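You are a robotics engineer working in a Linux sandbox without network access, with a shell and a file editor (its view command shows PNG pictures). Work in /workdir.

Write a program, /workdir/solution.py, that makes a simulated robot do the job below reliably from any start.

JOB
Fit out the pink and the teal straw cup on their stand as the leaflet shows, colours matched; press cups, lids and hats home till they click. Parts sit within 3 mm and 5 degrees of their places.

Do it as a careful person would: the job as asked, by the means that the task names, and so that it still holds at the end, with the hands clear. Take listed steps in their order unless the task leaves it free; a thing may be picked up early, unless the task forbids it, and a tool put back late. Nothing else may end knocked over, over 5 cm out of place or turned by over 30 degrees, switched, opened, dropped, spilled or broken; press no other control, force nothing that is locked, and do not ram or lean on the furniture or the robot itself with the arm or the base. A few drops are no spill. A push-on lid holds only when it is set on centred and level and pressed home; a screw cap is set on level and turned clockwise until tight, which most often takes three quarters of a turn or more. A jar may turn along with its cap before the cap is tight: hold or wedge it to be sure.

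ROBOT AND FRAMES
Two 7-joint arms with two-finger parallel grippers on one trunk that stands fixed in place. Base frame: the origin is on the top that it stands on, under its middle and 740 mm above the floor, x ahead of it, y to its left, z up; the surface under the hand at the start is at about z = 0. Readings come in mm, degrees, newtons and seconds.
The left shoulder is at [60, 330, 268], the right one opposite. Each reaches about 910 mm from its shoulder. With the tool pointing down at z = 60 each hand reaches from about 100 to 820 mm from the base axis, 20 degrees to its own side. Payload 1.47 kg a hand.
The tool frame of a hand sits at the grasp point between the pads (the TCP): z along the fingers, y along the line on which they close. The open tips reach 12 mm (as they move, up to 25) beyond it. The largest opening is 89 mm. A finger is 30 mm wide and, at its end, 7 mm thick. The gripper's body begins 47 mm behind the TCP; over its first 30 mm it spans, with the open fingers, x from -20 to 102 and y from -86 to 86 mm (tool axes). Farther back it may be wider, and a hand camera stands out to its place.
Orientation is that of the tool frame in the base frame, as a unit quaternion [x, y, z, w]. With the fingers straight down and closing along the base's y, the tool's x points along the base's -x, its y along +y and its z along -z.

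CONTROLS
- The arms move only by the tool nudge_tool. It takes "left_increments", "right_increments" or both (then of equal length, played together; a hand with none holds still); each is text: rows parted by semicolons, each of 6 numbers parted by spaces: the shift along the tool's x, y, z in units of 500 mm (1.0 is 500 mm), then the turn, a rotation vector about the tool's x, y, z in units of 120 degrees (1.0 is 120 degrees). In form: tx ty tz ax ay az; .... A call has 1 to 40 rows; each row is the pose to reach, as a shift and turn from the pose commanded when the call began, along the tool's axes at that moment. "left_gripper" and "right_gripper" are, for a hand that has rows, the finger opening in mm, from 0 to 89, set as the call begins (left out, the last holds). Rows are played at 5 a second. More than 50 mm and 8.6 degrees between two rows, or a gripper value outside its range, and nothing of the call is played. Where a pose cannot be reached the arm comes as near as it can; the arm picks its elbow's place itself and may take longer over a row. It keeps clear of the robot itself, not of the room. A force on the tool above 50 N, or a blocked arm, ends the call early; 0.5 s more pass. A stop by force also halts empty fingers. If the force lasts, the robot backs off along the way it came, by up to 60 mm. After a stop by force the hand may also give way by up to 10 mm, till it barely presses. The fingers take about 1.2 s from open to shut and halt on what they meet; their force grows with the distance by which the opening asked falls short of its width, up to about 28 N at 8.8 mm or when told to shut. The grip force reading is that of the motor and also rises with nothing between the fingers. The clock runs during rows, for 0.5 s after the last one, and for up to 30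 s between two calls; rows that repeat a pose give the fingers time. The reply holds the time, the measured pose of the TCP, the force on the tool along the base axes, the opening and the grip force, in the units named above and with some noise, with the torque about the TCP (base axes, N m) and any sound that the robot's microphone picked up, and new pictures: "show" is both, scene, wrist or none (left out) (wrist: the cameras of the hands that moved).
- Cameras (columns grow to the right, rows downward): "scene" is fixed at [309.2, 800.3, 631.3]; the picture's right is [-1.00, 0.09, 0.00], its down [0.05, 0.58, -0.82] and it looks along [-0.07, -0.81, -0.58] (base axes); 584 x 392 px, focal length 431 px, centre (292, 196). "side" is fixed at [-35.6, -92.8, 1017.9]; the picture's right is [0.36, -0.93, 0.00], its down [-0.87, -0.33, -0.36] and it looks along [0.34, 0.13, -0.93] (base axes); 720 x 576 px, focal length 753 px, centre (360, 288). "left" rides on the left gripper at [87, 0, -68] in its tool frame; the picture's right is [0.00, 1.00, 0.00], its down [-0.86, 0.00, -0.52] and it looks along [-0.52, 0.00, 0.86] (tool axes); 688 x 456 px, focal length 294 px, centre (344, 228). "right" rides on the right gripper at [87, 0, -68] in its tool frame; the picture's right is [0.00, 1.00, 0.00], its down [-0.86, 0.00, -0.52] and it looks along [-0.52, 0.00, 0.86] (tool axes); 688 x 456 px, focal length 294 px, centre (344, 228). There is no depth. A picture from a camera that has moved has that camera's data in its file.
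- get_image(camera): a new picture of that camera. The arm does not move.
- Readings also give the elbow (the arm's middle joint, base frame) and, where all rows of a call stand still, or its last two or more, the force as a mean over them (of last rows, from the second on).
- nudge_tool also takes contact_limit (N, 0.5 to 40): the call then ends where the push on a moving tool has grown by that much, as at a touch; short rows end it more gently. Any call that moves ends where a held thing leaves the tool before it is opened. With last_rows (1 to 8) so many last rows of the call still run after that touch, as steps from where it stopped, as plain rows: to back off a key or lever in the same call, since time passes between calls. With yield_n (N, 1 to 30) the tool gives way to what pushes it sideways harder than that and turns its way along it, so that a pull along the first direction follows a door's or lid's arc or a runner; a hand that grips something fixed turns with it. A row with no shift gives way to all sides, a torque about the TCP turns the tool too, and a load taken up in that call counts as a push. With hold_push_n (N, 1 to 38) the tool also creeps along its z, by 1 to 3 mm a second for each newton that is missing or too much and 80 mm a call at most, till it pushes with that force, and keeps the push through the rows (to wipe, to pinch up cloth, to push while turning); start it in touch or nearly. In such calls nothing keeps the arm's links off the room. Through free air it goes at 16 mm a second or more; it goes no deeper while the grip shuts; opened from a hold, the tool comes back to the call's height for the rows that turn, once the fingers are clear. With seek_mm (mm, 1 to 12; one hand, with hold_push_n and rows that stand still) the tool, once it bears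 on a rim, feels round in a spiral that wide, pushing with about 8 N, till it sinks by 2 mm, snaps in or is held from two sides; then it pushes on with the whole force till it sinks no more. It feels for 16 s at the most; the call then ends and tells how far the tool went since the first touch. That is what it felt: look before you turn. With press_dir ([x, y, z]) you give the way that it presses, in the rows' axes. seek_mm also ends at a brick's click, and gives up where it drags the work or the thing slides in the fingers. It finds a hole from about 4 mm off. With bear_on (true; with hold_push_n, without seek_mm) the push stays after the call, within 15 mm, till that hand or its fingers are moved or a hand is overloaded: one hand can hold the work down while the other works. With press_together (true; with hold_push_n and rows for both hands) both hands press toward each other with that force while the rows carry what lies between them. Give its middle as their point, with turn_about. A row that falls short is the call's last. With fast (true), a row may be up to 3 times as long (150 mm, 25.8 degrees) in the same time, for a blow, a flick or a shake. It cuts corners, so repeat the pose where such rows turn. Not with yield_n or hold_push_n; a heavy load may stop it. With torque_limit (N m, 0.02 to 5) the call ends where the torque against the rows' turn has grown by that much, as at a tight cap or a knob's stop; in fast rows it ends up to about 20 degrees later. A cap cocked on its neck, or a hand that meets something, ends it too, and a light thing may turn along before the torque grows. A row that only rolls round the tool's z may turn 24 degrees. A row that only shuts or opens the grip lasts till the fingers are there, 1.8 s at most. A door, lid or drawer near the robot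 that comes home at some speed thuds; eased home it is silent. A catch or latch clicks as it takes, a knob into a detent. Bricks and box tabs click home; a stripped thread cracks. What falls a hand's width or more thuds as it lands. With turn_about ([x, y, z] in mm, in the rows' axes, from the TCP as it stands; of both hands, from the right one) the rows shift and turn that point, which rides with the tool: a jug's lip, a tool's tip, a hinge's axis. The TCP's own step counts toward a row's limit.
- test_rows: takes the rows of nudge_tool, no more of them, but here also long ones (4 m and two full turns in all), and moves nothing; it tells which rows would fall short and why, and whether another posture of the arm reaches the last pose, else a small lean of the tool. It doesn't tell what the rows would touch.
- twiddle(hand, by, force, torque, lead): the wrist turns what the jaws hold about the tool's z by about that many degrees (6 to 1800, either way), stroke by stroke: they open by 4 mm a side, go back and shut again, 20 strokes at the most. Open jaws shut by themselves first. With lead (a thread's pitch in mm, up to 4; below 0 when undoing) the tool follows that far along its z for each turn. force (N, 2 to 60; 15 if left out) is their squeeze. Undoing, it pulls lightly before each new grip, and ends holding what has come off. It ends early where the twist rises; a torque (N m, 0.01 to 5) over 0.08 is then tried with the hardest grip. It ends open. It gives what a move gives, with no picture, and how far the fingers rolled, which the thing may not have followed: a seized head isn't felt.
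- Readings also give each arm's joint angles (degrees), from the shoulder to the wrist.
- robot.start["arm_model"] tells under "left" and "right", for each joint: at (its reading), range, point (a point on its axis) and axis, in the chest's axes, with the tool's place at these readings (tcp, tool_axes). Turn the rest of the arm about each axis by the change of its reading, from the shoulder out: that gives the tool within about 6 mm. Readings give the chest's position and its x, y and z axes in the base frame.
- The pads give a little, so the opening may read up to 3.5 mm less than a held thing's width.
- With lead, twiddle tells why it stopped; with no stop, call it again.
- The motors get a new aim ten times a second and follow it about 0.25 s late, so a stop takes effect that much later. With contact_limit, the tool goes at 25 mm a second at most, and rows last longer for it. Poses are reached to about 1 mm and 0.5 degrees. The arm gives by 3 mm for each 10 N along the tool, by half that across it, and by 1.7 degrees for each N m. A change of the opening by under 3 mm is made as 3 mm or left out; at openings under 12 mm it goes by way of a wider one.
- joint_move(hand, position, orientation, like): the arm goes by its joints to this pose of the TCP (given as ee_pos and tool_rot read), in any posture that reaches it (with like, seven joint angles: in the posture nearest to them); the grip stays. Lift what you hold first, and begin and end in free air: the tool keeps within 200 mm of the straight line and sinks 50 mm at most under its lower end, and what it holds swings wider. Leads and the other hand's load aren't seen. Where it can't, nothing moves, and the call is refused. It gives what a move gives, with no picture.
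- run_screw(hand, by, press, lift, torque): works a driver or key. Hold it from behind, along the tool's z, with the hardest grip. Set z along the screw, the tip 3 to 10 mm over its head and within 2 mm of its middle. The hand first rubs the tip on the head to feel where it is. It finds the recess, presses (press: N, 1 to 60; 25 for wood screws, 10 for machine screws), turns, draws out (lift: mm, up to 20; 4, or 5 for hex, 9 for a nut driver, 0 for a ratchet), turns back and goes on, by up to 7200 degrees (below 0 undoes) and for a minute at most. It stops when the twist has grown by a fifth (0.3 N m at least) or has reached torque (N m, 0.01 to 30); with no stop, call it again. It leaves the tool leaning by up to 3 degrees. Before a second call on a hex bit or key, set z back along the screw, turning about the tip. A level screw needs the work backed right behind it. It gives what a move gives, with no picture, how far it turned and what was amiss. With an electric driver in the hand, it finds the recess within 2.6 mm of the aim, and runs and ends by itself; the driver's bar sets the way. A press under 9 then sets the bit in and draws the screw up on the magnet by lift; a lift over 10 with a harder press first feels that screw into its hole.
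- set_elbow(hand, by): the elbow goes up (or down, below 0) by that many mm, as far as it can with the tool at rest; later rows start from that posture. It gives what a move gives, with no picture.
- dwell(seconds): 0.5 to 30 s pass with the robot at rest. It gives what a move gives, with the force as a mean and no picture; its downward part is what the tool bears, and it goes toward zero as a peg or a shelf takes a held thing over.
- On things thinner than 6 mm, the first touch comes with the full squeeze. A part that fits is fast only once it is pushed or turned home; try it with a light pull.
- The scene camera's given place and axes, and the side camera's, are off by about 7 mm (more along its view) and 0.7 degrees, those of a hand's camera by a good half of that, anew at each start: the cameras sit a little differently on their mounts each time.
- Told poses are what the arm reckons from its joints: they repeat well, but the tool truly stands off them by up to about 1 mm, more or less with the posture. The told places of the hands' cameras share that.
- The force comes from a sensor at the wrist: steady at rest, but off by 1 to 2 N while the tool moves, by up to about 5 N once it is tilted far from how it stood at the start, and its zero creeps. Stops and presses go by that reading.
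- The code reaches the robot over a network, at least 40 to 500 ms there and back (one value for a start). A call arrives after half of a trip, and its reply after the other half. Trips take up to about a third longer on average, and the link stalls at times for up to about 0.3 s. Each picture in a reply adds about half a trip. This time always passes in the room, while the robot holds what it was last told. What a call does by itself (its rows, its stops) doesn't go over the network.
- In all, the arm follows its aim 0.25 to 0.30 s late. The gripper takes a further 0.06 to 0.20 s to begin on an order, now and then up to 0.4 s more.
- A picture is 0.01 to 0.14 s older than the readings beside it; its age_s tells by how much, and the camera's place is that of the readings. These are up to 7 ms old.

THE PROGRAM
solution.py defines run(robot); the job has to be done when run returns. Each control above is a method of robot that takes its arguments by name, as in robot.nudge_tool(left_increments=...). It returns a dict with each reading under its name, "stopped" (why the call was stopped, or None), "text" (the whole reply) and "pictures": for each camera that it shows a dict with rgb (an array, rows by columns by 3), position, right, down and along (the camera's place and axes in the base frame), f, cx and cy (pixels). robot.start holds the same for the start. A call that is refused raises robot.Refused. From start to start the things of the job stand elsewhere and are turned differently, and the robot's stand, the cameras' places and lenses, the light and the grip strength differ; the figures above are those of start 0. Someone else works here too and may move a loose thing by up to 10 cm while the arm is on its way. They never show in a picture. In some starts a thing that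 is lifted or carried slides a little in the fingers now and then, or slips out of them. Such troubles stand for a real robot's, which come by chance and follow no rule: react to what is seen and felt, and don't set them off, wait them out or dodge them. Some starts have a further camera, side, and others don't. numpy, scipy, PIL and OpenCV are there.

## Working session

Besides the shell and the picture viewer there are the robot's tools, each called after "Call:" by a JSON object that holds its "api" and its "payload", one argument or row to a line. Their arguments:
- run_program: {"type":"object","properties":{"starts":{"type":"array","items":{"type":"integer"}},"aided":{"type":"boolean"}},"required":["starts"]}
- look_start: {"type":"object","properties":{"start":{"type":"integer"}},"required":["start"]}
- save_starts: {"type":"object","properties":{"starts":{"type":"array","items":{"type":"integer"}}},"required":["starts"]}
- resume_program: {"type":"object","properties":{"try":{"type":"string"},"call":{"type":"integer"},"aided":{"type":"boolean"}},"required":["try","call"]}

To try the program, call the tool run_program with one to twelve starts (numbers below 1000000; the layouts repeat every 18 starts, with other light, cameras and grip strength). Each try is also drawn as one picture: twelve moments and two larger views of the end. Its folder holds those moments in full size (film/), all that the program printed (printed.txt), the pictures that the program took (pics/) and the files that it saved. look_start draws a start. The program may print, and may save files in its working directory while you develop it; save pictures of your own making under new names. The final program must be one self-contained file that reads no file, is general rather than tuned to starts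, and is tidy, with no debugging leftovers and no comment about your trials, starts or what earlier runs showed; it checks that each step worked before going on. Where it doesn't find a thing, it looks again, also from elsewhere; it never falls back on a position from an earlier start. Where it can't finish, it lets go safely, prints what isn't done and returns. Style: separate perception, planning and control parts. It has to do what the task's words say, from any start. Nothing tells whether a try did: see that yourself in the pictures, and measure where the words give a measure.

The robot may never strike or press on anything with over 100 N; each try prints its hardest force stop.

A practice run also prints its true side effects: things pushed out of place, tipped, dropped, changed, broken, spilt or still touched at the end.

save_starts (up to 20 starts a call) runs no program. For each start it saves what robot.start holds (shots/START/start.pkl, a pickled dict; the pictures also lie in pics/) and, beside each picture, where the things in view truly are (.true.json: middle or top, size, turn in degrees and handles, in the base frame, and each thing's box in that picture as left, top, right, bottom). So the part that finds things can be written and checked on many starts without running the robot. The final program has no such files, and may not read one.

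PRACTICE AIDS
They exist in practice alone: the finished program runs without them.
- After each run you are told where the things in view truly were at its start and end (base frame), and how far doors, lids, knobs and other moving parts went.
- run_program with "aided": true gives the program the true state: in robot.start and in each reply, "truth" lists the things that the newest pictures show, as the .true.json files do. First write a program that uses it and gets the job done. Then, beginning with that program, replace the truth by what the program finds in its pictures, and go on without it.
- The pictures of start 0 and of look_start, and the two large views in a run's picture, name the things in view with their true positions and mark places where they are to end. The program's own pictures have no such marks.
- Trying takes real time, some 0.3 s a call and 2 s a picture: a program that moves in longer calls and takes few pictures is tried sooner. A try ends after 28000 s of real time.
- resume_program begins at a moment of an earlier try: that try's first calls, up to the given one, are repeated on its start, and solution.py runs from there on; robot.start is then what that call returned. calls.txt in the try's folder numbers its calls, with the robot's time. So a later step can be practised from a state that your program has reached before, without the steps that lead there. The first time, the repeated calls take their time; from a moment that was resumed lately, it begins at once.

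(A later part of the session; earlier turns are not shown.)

```bash
cd /workdir; cat src/80*.py
```

```text
# =====================================================================================
# The job
# =====================================================================================

COLOURS = (PINK, TEAL)
WANTED = [('board', None)] * 2 + [(kind.name, None if kind.name == 'charm' else colour)
                                  for kind in PARTS for colour in COLOURS]
TOURS = (   # Which hand looks down from over which point.
    [('left', 380, 330), ('right', 290, -20), ('right', 400, -140), ('right', 280, -220),
     ('right', 380, -300), ('left', 280, 430), ('left', 290, 220), ('left', 400, 100)],
    [('right', 420, 30), ('right', 230, -110), ('right', 340, -200), ('right', 250, -340),
     ('right', 430, -350), ('left', 230, 90), ('left', 420, 220), ('left', 240, 330),
     ('left', 400, 470)])
ATTEMPTS = 12
MOST_TURN = 115   # Degrees by which a part can be tipped over in one hold.
PRESS_FORCES = (26, 33, 38)
MOST_LEAN = 1.6   # Of a hat from the axis of its cup.


class Unfinished(Exception):
    """The job cannot be carried on."""


class Job:
    def __init__(self, robot):
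        self.robot, self.world, self.microphone = robot, World(), Microphone()
        left, right = (Arm(robot, side, self.microphone) for side in ('left', 'right'))
        self.left, self.right = Worker(self.world, left, right), Worker(self.world, right, left)
        self.workers = {'left': self.left, 'right': self.right}
        self.stand, self.stacks = None, {}
        self.tours = cycle(TOURS)

    def helper_of(self, worker):
        return self.right if worker is self.left else self.left

    def workers_near(self, point):
        """The workers that may reach for a point, the nearer first."""
        workers = [self.left, self.right] if point[1] > 20 else [self.right, self.left]
        return workers if abs(point[1]) < 260 else workers[:1]

    def holder(self):
        return next((each for each in self.workers.values() if each.arm.load is not None), None)

    def loose(self):
        """The parts that are neither fitted nor held."""
        fitted = [thing for stack in self.stacks.values() for thing in stack.values()]
        return [thing for kind in PARTS for thing in self.world.named(kind.name)
                if thing not in fitted and thing.grip is None]

    # Finding things

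    def tour(self, near=None):
        """Pictures from above: of the whole table, or of the part of it near a point."""
        stops = next(self.tours)
        if near is not None:
            nearest = sorted(stops, key=lambda stop: np.hypot(*(near[:2] - stop[1:])))[:5]
            stops = [stop for stop in stops if stop in nearest]
        views, holder = [], self.holder()
        for side, x, y in stops:
            worker = self.helper_of(holder) if holder else self.workers[side]
            try:
                worker.open_up()
                if self.stand is not None or abs(worker.other.pose[1, 3] - y) < 260:
                    self.helper_of(worker).park()
                views.append(worker.look_down(x, y))
            except NoWay:
                continue
        return views

    def survey(self):
        """Finds the room, the lenses, the stand and the parts."""
        world, links = self.world, self.right.arm.link_spheres()
        world.right_wall = min(world.right_wall, (links[:, 1] - links[:, 3]).min() - 5)
        views = [worker.arm.view(self.robot.start['pictures'][side], worker.other)
                 for side, worker in self.workers.items()]
        fingers = [calibrate_on_fingers(view) for view in views]
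        for _ in TOURS:
            views += self.tour()
            leaflet = find_leaflet(views)
            world.things = [leaflet] if leaflet else []
            central = sorted(views, key=lambda view: abs(view.camera[1, 3]))
            self.stand = find_stand(central[:3], world.things)
            if self.stand is not None:
                break
        else:
            raise Unfinished('the stand was not found')
        calibrate([self.stand], views, fingers)
        world.things.append(self.stand)
        self.stacks = {colour: {'stand': self.stand} for colour in COLOURS}
        found = self.search(views)
        calibrate([self.stand] + found, views, fingers)
        for thing in found + self.search(views):
            steady(thing)
        for _ in TOURS:
            if self.missing():
                self.review()
        world.right_wall = min([world.right_wall]
                               + [board.pose[1, 3] - 300 for board in world.named('board')])
        world.safe_height = 125.0

    def missing(self):
        wanted = list(WANTED)
        for thing in self.world.things:
            for want in ((thing.name, thing.colour), (thing.name, None)):
                if want in wanted:
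                    wanted.remove(want)
                    break
        return wanted

    def search(self, views):
        """Looks in the views for all that the world lacks; what it finds."""
        wanted = self.missing()
        found = find_parts(wanted, views, self.world.things)
        found = [seat_board(thing, found + self.loose()) if thing.name == 'board' else thing
                 for thing in found]
        self.world.things += found
        for thing in found:
            if thing.name == 'straw':
                seat_straw(thing, self.world.named('board'))
        note('search', wanted if len(wanted) < 5 else len(wanted), *(found if len(found) < 5 else [len(found)]))  #DEV
        return found

    def review(self, near=None):
        """Looks the table over and finds again what is no longer where it was; the views."""
        views, things = self.tour(near), self.world.things
        if still_there(self.stand, views, things) is False:
            self.follow_stand(views)
        for part in self.loose():
            if still_there(part, views, things) is False:
                things.remove(part)
        for thing in self.search(views):
            steady(thing)
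        return views

    def follow_stand(self, views):
        carried_along = {thing for stack in self.stacks.values() for thing in stack.values()}
        found = find_stand(views, [each for each in self.world.things if each not in carried_along])
        if found is not None:
            still_there(found, views, [])
            motion = found.pose @ inverse(self.stand.pose)
            for thing in carried_along:
                thing.pose = motion @ thing.pose

    def lacks(self, kind, colour):
        return bool({(kind.name, colour), (kind.name, None)} & set(self.missing()))

    def inspect(self, kind, colour):
        """Views of a part's place from two sides."""
        stack, views = self.stacks[colour], []
        mouth = mouth_of(kind, colour, stack)
        for worker in sorted(self.workers.values(), key=lambda each: each.parked):
            other_eye = views[0].camera[:3, 3] if views else mouth + Z
            self.helper_of(worker).park()
            try:
                worker.open_up()
                worker.go(worker.planner.sidelong(mouth, other_eye, tuple(stack.values())))
                views.append(worker.look())
            except NoWay:
                continue
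        return views

    def look_in_place(self, kind, colour):
        """Looks whether a lost part has fallen into its place. If it sits right, it stays."""
        stack, things, clicked = self.stacks[colour], self.world.things, self.microphone.clicked
        views = self.inspect(kind, colour)
        if not views:
            return
        follow_stack(stack, views, things)
        place = place_of(kind, colour, stack)
        part = Thing(kind.name, kind.shape, place, colour)
        found = find_fallen_in(part, views, things)
        note('in place?', part, _true(part), found, clicked)  #DEV
        if found.support > (CLICKED_SUPPORT if clicked else GOOD_SUPPORT):
            things.append(part)
            if clicked or sits_right(part, nearest_turn(kind, place, part.pose)):
                stack[kind.name] = part
                square_up(stack)

    def recover(self, kind, colour):
        """Finds a part that is lost."""
        self.look_in_place(kind, colour)
        for _ in range(2 * len(TOURS)):
            if self.lacks(kind, colour):
                views = self.review()
                strays = find_strays(self.missing(), views, self.world.things)
                note('strays', *strays)  #DEV
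                self.world.things += strays
        if self.lacks(kind, colour):
            raise Unfinished(f'the {kind.name} was not found')

    def part_for(self, kind, colour):
        """The loose part for a step; of two alike, the one on that colour's side."""
        parts = [part for part in self.loose()
                 if part.name == kind.name and (part.colour == colour or kind.name == 'charm')]
        return min(parts, key=lambda part: part.pose[1, 3] * (1 if colour == PINK else -1))

    # Taking a part

    def plan_take(self, part, kind, colour, shunned):
        """Which arm takes the part and how, and whether it can bring it straight to its place.
        If not, the part is first put down anew: in a better pose, or at least on a freer spot."""
        if not kind.period:
            part.pose = level_y(part.pose)
        workers = self.workers_near(part.middle)
        places = turns_of(kind, place_of(kind, colour, self.stacks[colour]))
        options = [(worker, places, kind.entry, kind.pinches) for worker in workers]
        options += [(worker, goals, 0, kind.pinches) for worker in workers
                    for goals in resting_places(self.world, part, worker.arm.side)]
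        options += [(worker, as_it_lies(self.world, part, worker.arm.side), 0,
                     makeshift_pinches(part)) for worker in workers]
        plans = []
        for worker, goals, entry, pinches in options:
            if degrees_between(goals[:, :3, 2], part.pose[:3, 2]).min() > MOST_TURN:
                continue
            self.helper_of(worker).park()
            grasp = best_grasp([GraspPlanner(worker.planner, part, pinch, goals, entry)
                                for pinch in pinches], shunned)
            if grasp is not None:
                plans.append((worker, grasp, goals is places))
                if grasp.cost < RISKY - 4 * len(shunned):
                    break
        return min(plans, key=lambda plan: plan[1].cost, default=None)

    def make_room(self, part):
        """Looks again at a part that cannot be taken, and pushes it clear if it is low."""
        self.review(part.middle)
        if part not in self.world.things or part.middle[2] > 50:
            return
        for worker in self.workers_near(part.middle):
            self.helper_of(worker).park()
            try:
                worker.shove(part)
            except NoWay:
                continue
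            self.world.things.remove(part)
            self.review(part.middle)
            return

    def take(self, kind, colour, shunned):
        """Takes the part for a step; whether it is held so that it can be fitted."""
        part = self.part_for(kind, colour)
        plan = self.plan_take(part, kind, colour, shunned)
        if plan is None:
            self.make_room(part)
            raise NoWay(f'no way to take the {kind.name}')
        worker, grasp, direct = plan
        note_grasp(part, grasp, direct)  #DEV
        planned = part.pose
        shunned.append(grasp)
        worker.open_up(grasp.opening)
        worker.travel([grasp.way])
        views = [worker.look()]
        self.check_round(part, views)
        worker.descend(grasp.way)
        views.append(worker.look())
        verdicts = {still_there(part, each, self.world.things) for each in (views[1:], views)}
        if False in verdicts or True not in verdicts:
            self.review(part.middle)
            raise Mishap(f'the {part.name} is not seen where it was')
        steady(part)
        change = twist_between(planned @ grasp.hold, part.pose @ grasp.hold)
        if np.linalg.norm(change[:3]) > 5 or np.linalg.norm(change[3:]) > np.radians(8):
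            shunned.pop()
            raise Mishap(f'the {part.name} has moved')
        self.microphone.clicked = False
        worker.seize(part, grasp)
        shunned.clear()
        return direct

    def check_round(self, part, views):
        """Makes sure that the things near a part are still where the plan has them."""
        for thing in [self.stand] + self.loose():
            if (np.linalg.norm(thing.middle - part.middle) < 220
                    and still_there(thing, views, self.world.things, 0.17) is False):
                self.review(thing.middle)
                raise Mishap(f'the {thing.name} is not where it was')

    def put_down(self, worker):
        """Puts the held part down where it can be taken again."""
        part = worker.arm.load
        self.helper_of(worker).park()
        worker.rise()
        views = [worker.look()]
        follow_slide(part, worker.arm.pose, worker.arm.width, worker.pinch, views, self.world.things)
        way = worker.travel(worker.ways_to_rest())
        worker.descend(way)
        worker.check_load()
        rest = moved(way.tool @ part.grip, -Z * HOVER)
        worker.arm.feel(moved(way.tool, -Z * (HOVER + 6)), TOUCH, 3)
        worker.let_go()
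        part.pose = rest

    # Fitting it

    def deliver(self, worker, kind, colour):
        """Brings the held part to its place, fits it and lets go."""
        arm, part, stack = worker.arm, worker.arm.load, self.stacks[colour]
        self.helper_of(worker).park()
        goals = turns_of(kind, place_of(kind, colour, stack))
        way = worker.travel(worker.deliveries(goals, kind.entry))
        worker.check_load()
        view, glimpsed = worker.look(), replace(part)
        follow_slide(glimpsed, arm.pose, arm.width, worker.pinch, [view],
                     [each for each in self.world.things if each is not part])
        if still_there(replace(self.stand), [view], [each for each in self.world.things
                                                     if each is not self.stand], 0.17) is False:
            self.review(self.stand.middle)
            raise Mishap('the stand is not where it was')
        slid = (way.tool @ part.grip - way.tool @ glimpsed.grip)[2, 3]
        worker.descend(replace(way, tool=moved(way.tool, Z * max(slid, 0))))
        watchers = self.post_watch(worker, kind, colour)
        for last_try in (False, True):
            goal = self.line_up(watchers, kind, colour)
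            if worker.insert(kind, goal, last_try):
                break
        else:
            raise Mishap(f'the {kind.name} does not go in')
        worker.let_go()
        part.pose = goal
        self.check_fitted(part, colour, [each.look() for each in watchers])
        stack[kind.name] = part
        square_up(stack)

    def post_watch(self, worker, kind, colour):
        """Sends the free hand to look at a fit from the side; the workers that see it then."""
        stack, helper, arm = self.stacks[colour], self.helper_of(worker), worker.arm
        depth = 0 if arm.load is None else kind.entry + HOVER
        arm.stroke = np.linspace(-depth, max((worker.high_pose() - arm.aim)[2, 3], 50 - depth), 5)
        try:
            helper.open_up()
            helper.go(helper.planner.sidelong(
                mouth_of(kind, colour, stack), (arm.pose @ CAMERA_MOUNT)[:3, 3], tuple(stack.values())))
            return [worker, helper]
        except NoWay:
            return [worker]
        finally:
            arm.stroke = (0,)

    def line_up(self, watchers, kind, colour):
        """Sees the held part and its mate together and brings it over its goal; that goal."""
        worker, stack = watchers[0], self.stacks[colour]
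        arm, part = worker.arm, worker.arm.load
        for _ in range(3):
            views = [each.look() for each in watchers]
            worker.check_load()
            if not see_together(part, arm.pose, arm.width, worker.pinch, stack, views,
                                self.world.things):
                raise Mishap(f'the {kind.name} and its place are not as expected')
            goal = nearest_turn(kind, place_of(kind, colour, stack), part.pose)
            error = twist_between(part.pose, goal @ shift(z=kind.entry + HOVER))
            if np.linalg.norm(error[3:]) > np.radians(12):
                raise Mishap(f'the {kind.name} is held askew')
            if np.linalg.norm(error[:2]) < 4 and np.linalg.norm(error[3:]) < np.radians(3):
                break
            arm.glide(worker.tool_for(goal, kind.entry + HOVER), 8)
        return goal

    def check_fitted(self, part, colour, views):
        """Raises a Mishap unless the views show the part at its place. One that has clicked
        only has to be seen there."""
        kind, stack, clicked = KINDS[part.name], self.stacks[colour], self.microphone.clicked
        follow_stack(stack, views, self.world.things)
        part.pose = place = nearest_turn(kind, place_of(kind, colour, stack), part.pose)
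        found = find_fitted(part, views, self.world.things)
        note('result', part, _true(part), 'off', _tw(place, part.pose), found)  #DEV
        if found.refutes(CLICKED_SUPPORT if clicked else LEAST_SUPPORT):
            raise Mishap(f'the {kind.name} is not seen at its place')
        if not clicked and not sits_right(part, place):
            raise Mishap(f'the {kind.name} does not sit right')

    def press_home(self, kind, colour, force, turns=range(0, 360, 15)):
        """Presses a fitted part from above, with the nearest hand that can; that worker."""
        stack = self.stacks[colour]
        place = upright_place(kind, stack)
        for worker in sorted(self.workers.values(), key=lambda each: each.parked):
            self.helper_of(worker).park()
            try:
                worker.poise(kind, place, np.array(turns))
            except NoWay:
                continue
            follow_stack(stack, [worker.look()], self.world.things)
            worker.press(kind, upright_place(kind, stack), force)
            return worker
        raise NoWay(f'no way to press the {kind.name}')

    def make_click(self, kind, colour):
        """Presses a part harder and harder till it clicks. If it never does, it is not fitted."""
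        for force in PRESS_FORCES:
            if not self.microphone.clicked:
                self.press_home(kind, colour, force)
        if not self.microphone.clicked:
            del self.stacks[colour][kind.name]
            raise Mishap(f'the {kind.name} does not click')

    def straighten(self, colour):
        """Stands a leaning straw up. A pinch on its hat, from the side that it leans to,
        brings both onto the cup's axis."""
        stack, hat = self.stacks[colour], KINDS['hat']
        for _ in range(3):
            x, y, _ = stack['hat'].middle - stack['lid'].middle
            note('lean', round(x, 1), round(y, 1), _true(stack['hat']), _true(stack['lid']))  #DEV
            if np.hypot(x, y) < MOST_LEAN:
                return
            turns = np.degrees(np.arctan2(y, x)) + np.array([90, 270, 78, 102, 258, 282])
            worker = self.press_home(hat, colour, 0, turns)
            views = [each.look() for each in self.post_watch(worker, hat, colour)]
            follow_stack(stack, views, self.world.things)
            stack['hat'].pose = upright_place(hat, stack)
            find_fitted(stack['hat'], views, self.world.things)

    # The steps

    def step(self, kind, colour):
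        """Fits one part, looking and trying again after a mishap."""
        stack, shunned, failed_deliveries = self.stacks[colour], [], 0
        self.microphone.clicked, reason = False, f'the {kind.name} could not be taken well'
        for _ in range(ATTEMPTS):
            try:
                self.notice_slip()
                if self.lacks(kind, colour):
                    self.recover(kind, colour)
                if kind.name not in stack:
                    if self.holder() is None:
                        failed_deliveries = 0 if self.take(kind, colour, shunned) else 2
                    if failed_deliveries >= 2:
                        self.put_down(self.holder())
                        continue
                    failed_deliveries += 1
                    self.deliver(self.holder(), kind, colour)
                if kind.purchase:
                    self.make_click(kind, colour)
                if kind.name == 'hat':
                    self.straighten(colour)
                return
            except (Mishap, NoWay) as trouble:
                note('TROUBLE', repr(trouble))  #DEV
                reason = trouble
        raise Unfinished(reason)

    def notice_slip(self):
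        """A part that has left the fingers is lost."""
        worker = self.holder()
        if worker is not None and not worker.still_holds():
            self.world.things.remove(worker.arm.load)
            worker.forget_load()

    def clear_away(self):
        """Puts down what is held and takes the hands away from the work."""
        for worker in sorted(self.workers.values(), key=lambda each: each.arm.load is None):
            try:
                if worker.arm.load is not None and worker.still_holds():
                    self.put_down(worker)
                worker.park()
            except (Mishap, NoWay) as trouble:
                print(f'While clearing away: {trouble}.')

    def work(self):
        steps = list(product(PARTS, COLOURS))
        try:
            self.survey()
            while steps:
                self.step(*steps[0])
                steps.pop(0)
        except (Unfinished, Mishap, NoWay) as trouble:
            left = ', '.join(f'{COLOUR_NAMES[colour]} {kind.name}' for kind, colour in steps)
            print(f'Stopped: {trouble}. Not done: {left}.')
        self.clear_away()


def run(robot):
    robot = Recorder(robot)  #DEV
    if guarded(Job(robot).work): return  #DEV
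    Job(robot).work()
```

```bash
cd /workdir; cat src/60*.py src/70*.py
```

```text
# =====================================================================================
# Control
# =====================================================================================

class Mishap(Exception):
    """Something did not go as planned; the step is to be looked at and tried again."""


class Microphone:
    """clicked tells whether a click has been heard since it was last set back."""
    clicked = False

    def listen(self, reply):
        self.clicked |= any(line.startswith('heard') and ('snap' in line or 'click' in line)
                            for line in reply['text'].splitlines())
        return reply


class Arm:
    """One arm with its hand and its camera. aim is the commanded pose, pose the measured."""

    def __init__(self, robot, side, microphone):
        self.robot, self.side, self.microphone = robot, side, microphone
        self.chain = Chain(robot.start['arm_model'][side], robot.start['chest position'], side)
        self.lens, self.load = Lens(), None
        self.stroke = (0.0,)    # The shifts along z for which room is to be kept.
        self.read(robot.start)
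        self.aim, self.opening = self.pose, self.width

    def read(self, reply):
        def value(name):
            return np.array(reply[f'{self.side}_{name}'], float)

        self.pose = pose_of(Rotation.from_quat(value('tool_rot')).as_matrix(), value('ee_pos'))
        self.posture = np.radians(value('joint angles'))
        self.force, self.width = value('contact_force'), float(value('gripper_width'))
        if 'commanded pose is now the measured one' in reply['text']:
            self.aim = self.pose
        if self.load is not None:
            self.load.pose = self.pose @ self.load.grip
        return self.microphone.listen(reply)

    def link_spheres(self):
        centres = self.chain.sphere_centres(self.chain.links(self.posture))[0]
        return np.c_[centres, self.chain.spheres[:, 3]]

    def spheres(self):
        return np.vstack([self.link_spheres(), carried(self.pose, hand_spheres(self.width))])

    def room(self):
        """Spheres that the other arm has to keep clear of."""
        hand = coarse_hand(self.opening)
        if self.load is not None:
            hand = np.vstack([hand, (*apply(self.load.grip, [self.load.shape.middle])[0], 40)])
        links = self.link_spheres()
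        moving = np.vstack([links[self.chain.owners >= 5], carried(self.pose, hand)])
        return np.vstack([links] + [carried(shift(z=rise), moving) for rise in self.stroke])

    def rows(self, poses):
        """Tool poses, written as a nudge takes them."""
        steps = inverse(self.aim) @ np.array(poses)
        rows = np.c_[steps[:, :3, 3] / 500,
                     Rotation.from_matrix(steps[:, :3, :3]).as_rotvec(degrees=True) / 120]
        return {f'{self.side}_increments': ';'.join(
            ' '.join(f'{number:.6f}' for number in row) for row in rows)}

    def play(self, poses, opening=None, **options):
        """One nudge through the given tool poses; why it ended early, or None."""
        if opening is not None:
            options[f'{self.side}_gripper'] = self.opening = float(opening)
        reply = self.robot.nudge_tool(**self.rows(poses), **options)
        path, self.aim = [self.aim, *poses], poses[-1]
        self.read(reply)
        if 'as far along as the tool got' in reply['text']:
            self.aim = nearest_on(path, self.pose)
        if 'out of reach' in reply['text']:
            self.aim = self.pose
            return reply['stopped'] or 'out of reach'
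        return reply['stopped']

    def move(self, goal, step, **options):
        """A straight move; why it ended early, or None. Empty fingers that come away from
        something which they touched go on."""
        for _ in range(12):
            poses = line_between(self.aim, goal, step)
            stopped = self.play(poses[:40], **options)
            if stopped and 'left the tool' in stopped:
                if self.load is not None:
                    raise Mishap(f'the {self.load.name} slipped out of the fingers')
            elif stopped or len(poses) <= 40:
                return stopped
        raise Mishap(f'the {self.side} arm does not get on')

    def glide(self, goal, step=30.0):
        """A straight move through free air."""
        stopped = self.move(goal, step)
        if stopped:
            raise Mishap(f'the {self.side} arm was stopped: {stopped}')

    def feel(self, goal, limit, step=5.0):
        """A slow straight move that ends at a touch; whether it did."""
        return bool(self.move(goal, step, contact_limit=limit))

    def swing(self, posture, halvings=2):
        """A joint move to a posture; whether it got there. One that is refused, as happens near
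        the robot's own body, is made in halves, and a short piece by rows along the same path."""
        tool = self.chain.tool(posture)[0]
        try:
            reply = self.robot.joint_move(
                hand=self.side, position=tool[:3, 3].tolist(),
                orientation=Rotation.from_matrix(tool[:3, :3]).as_quat().tolist(),
                like=np.degrees(posture).tolist())
        except self.robot.Refused:
            if not halvings:
                return self.trace(posture)
            return (self.swing((self.posture + posture) / 2, halvings - 1)
                    and self.swing(posture, halvings - 1))
        self.aim = tool
        if self.read(reply)['stopped']:
            raise Mishap(f'the {self.side} arm was stopped: {reply["stopped"]}')
        return True

    def trace(self, posture):
        """Leads the tool along the path of a joint move; whether the arm could follow it."""
        stops = [self.aim, *self.chain.tool(np.linspace(self.posture, posture, 5)[1:])]
        poses = np.vstack([line_between(*ends, 20.0) for ends in zip(stops, stops[1:])])
        if len(poses) > 40 or 'short' in self.robot.test_rows(**self.rows(poses))['text']:
            return False
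        return not self.play(poses) and np.abs(self.posture - posture).max() < np.radians(30)

    def set_fingers(self, opening):
        self.play([self.aim] * 2, opening)

    def wait(self, seconds=0.5):
        return self.read(self.robot.dwell(seconds=seconds))

    def view(self, picture, other):
        screens = np.vstack([carried(self.pose, finger_spheres(self.width)), other.spheres()])
        return View(picture, self.lens, self.pose, screens)

    def look(self, other):
        """Lets the arms come to rest and takes a picture with this hand's camera."""
        other.read(self.wait())
        reply = self.microphone.listen(self.robot.get_image(camera=self.side))
        return self.view(reply['pictures'][self.side], other)


SURVEY_HEIGHT = 380.0
TOUCH = 4.0           # The force that counts as a touch.
GRIPPED_PUSH = 10.0   # What the pads can push with before a part slides through them.
GIVE = 0.7            # About how far arm and fingers give for each newton, at the most.


class Worker:
    """Moves one arm safely about the world, to look, to take parts and to fit them."""

    def __init__(self, world, arm, other):
        self.world, self.arm, self.other = world, arm, other
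        self.planner = Planner(world, arm, other)
        self.parked, self.pinch = False, None

    def look(self):
        view = self.arm.look(self.other)
        note_view(self, view)  #DEV
        return view

    def high_pose(self):
        return self.planner.above(self.arm.aim, laden_spheres(self.arm.opening, self.arm.load))

    def rise(self):
        if self.high_pose()[2, 3] > self.arm.aim[2, 3] + 2:
            self.arm.glide(self.high_pose())

    def travel(self, ways):
        """To the upper end of the first of the ways to which there is a route; that way."""
        self.parked = False
        self.rise()
        for way in islice(ways, 5):
            route = self.planner.route(way.posture)
            if route and all(self.arm.swing(posture) for posture in route):
                return way
            note('no way:', 'refused' if route else 'no route')  #DEV
        raise NoWay(f'the {self.arm.side} arm finds no clear route')

    def descend(self, way):
        if self.arm.aim[2, 3] > way.tool[2, 3] + 2:
            self.arm.glide(way.tool)

    def go(self, ways):
        self.descend(self.travel(ways))

    def look_down(self, x, y):
        self.go(self.planner.overhead((x, y, SURVEY_HEIGHT), (0.6 * x + 132, y, 0)))
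        return self.look()

    def park(self):
        if not self.parked:
            y = 450 if self.arm.side == 'left' else -330
            self.go(self.planner.overhead((330, y, SURVEY_HEIGHT + 20), (330, y, 0)))
            self.parked = True

    def open_up(self, opening=FULL_OPENING):
        """Sets the opening of an empty hand, up in free air."""
        if self.arm.load is None and abs(self.arm.opening - opening) > 1:
            self.rise()
            self.arm.set_fingers(opening)

    def seize(self, part, grasp):
        """From the stand-off: round the part, shut on it and lift it."""
        arm, tool = self.arm, part.pose @ grasp.hold
        stand_off = tool @ shift(z=-STAND_OFF)
        arm.glide(tool @ shift(z=5 - STAND_OFF))
        if arm.feel(tool, TOUCH + 1):
            short = np.linalg.norm(arm.pose[:3, 3] - tool[:3, 3])
            if short > 2.5:
                arm.glide(stand_off, 10)
                raise Mishap(f'the fingers met something {short:.0f} mm short of the {part.name}')
            arm.glide(arm.aim @ shift(z=-1))
        arm.wait()
        grip, self.pinch = inverse(arm.pose) @ part.pose, grasp.pinch
        arm.set_fingers(max(grasp.pinch.width - 10, 0))
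        if not self.still_holds():
            width = arm.width
            arm.set_fingers(grasp.opening)
            arm.glide(stand_off, 10)
            raise Mishap(f'the fingers shut to {width:.0f} mm on the {part.name}')
        arm.load, part.grip = part, grip
        if arm.feel(moved(arm.aim, Z * 60), 14):
            self.let_go()
            raise Mishap(f'the {part.name} does not come free')

    def shove(self, part):
        """Pushes a part out of a nook with the shut fingers."""
        arm = self.arm
        self.open_up(0)
        way = self.travel(shoves(self.planner, part))
        end = arm.chain.tool(way.last_posture)[0]
        note('shove', part, (end - way.tool)[:3, 3], degrees_between(end[:3, 2], -Z))  #DEV
        self.descend(replace(way, tool=moved(way.tool, Z * 25)))
        if not arm.feel(way.tool, TOUCH):
            arm.feel(end, TOUCH)
            arm.glide(moved(arm.aim, 6 * unit((way.tool - end)[:3, 3])))
        self.rise()

    def holds(self):
        return -5.5 < self.arm.width - self.pinch.width < 2.5

    def still_holds(self):
        self.arm.wait()
        return self.holds()

    def check_load(self):
        if not self.holds():
            raise Mishap(f'the {self.arm.load.name} slipped out of the fingers')

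    def deliveries(self, goals, entry, pinch=None):
        """Ways to bring the load, held as it is, over one of the goals."""
        planner = GraspPlanner(self.planner, self.arm.load, pinch or self.pinch, goals, entry)
        return planner.deliveries(inverse(self.arm.load.grip), least=-1.0)

    def ways_to_rest(self):
        """Ways to bring the load over a place to put it down; at worst, leaning as it does."""
        where = self.world, self.arm.load, self.arm.side
        for goals in () if self.pinch.makeshift else resting_places(*where):
            yield from self.deliveries(goals, 0)
        yield from self.deliveries(as_it_lies(*where), 0, replace(self.pinch, makeshift=True))

    def height_over(self, goal):
        return (inverse(goal) @ self.arm.load.pose)[2, 3]

    def tool_for(self, goal, height):
        """The tool pose that has the load at this height over the goal."""
        return goal @ shift(z=height) @ inverse(self.arm.load.grip)

    def lower(self, goal, entry):
        """Lowers the load onto the goal till it touches; the height that is left."""
        self.arm.glide(self.tool_for(goal, entry + 5), 8)
        self.arm.wait()
        self.arm.feel(self.tool_for(goal, -6), TOUCH, 4)
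        note('felt', round(self.height_over(goal), 1))  #DEV
        return self.height_over(goal)

    def ease(self):
        """Takes the push off the tool without moving it."""
        self.arm.wait()
        self.arm.glide(moved(self.arm.aim, Z * (self.arm.pose - self.arm.aim)[2, 3]))

    def push(self, goal):
        """Pushes the load on as hard as the pads allow; the height that is left."""
        self.arm.feel(self.tool_for(goal, -GIVE * GRIPPED_PUSH), GRIPPED_PUSH, 2)
        self.ease()
        note('pushed', round(self.height_over(goal), 1), self.arm.microphone.clicked)  #DEV
        return self.height_over(goal)

    def insert(self, kind, goal, feel_round):
        """Brings the lined-up load into its fit; whether it went in. Where it stops on the rim
        or misses, it is tried a little to each side if so asked, and else drawn back."""
        offsets = [(0, 0)]
        if feel_round:
            offsets += [radius * np.array([np.cos(angle), np.sin(angle)])
                        for radius in (1.1, 2.2, 3.3) for angle in np.arange(6) * np.pi / 3 + radius]
        for offset in offsets:
            aside = goal @ shift(*offset)
            height = self.lower(aside, kind.entry)
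            if height < kind.entry - 3 and (height > 3 or kind.purchase):
                height = self.push(aside)
            missed = kind.purchase and height < -5
            if self.arm.microphone.clicked or height < min(kind.entry / 2, 15) and not missed:
                return True
            self.arm.glide(self.tool_for(aside, kind.entry + 5), 8)
        self.arm.glide(self.tool_for(goal, kind.entry + HOVER), 8)
        return False

    def let_go(self):
        """Opens the fingers a little and draws them straight up."""
        arm = self.arm
        arm.set_fingers(self.pinch.width + RELEASE)
        arm.load.grip, arm.load = None, None
        arm.glide(moved(arm.aim, Z * 50), 12)

    def forget_load(self):
        """After a slip, the fingers let go of whatever they may have shut on instead."""
        if self.planner.hand_gaps(self.arm.aim, laden_spheres(self.pinch.width)) < 25:
            self.let_go()
        self.arm.load = None

    def poise(self, kind, place, turns):
        """Brings the fingers over a fitted part, turned by one of these angles."""
        tools = pressing_tool(kind, place @ turn(Z, turns), poised=True)
        self.open_up(kind.purchase.opening + 14 * kind.purchase.grips)
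        self.go(self.planner.viewpoints(tools, np.zeros(len(tools))))

    def press(self, kind, place, force):
        """From over a fitted part, gets a purchase on it and presses it down."""
        arm, opening = self.arm, self.arm.opening
        place = place @ turn(Z, heading(arm.aim) + 180 - heading(place))
        clear = pressing_tool(kind, place, poised=True)
        arm.glide(clear, 8)
        if self.get_purchase(kind.purchase, pressing_tool(kind, place)) and force:
            arm.feel(arm.aim @ shift(z=GIVE * force), force, 2)
            note('pressed', (arm.pose - pressing_tool(kind, place))[2, 3].round(1), arm.force, arm.width, arm.microphone.clicked)  #DEV
            self.ease()
        arm.set_fingers(opening)
        arm.glide(clear, 12)

    def get_purchase(self, purchase, seat):
        """Brings the fingers round a part, or their tips onto it; whether they bear on it.
        Tips come down slowly, since a knock may latch a part before it is home."""
        arm = self.arm
        if not purchase.grips:
            return arm.feel(seat @ shift(z=7), TOUCH, 2) and (arm.pose - seat)[2, 3] < 5
        if arm.feel(seat, TOUCH) and (arm.pose - seat)[2, 3] > 5:
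            return False
        arm.set_fingers(purchase.opening - 10)
        return abs(arm.width - purchase.opening) < 4
```

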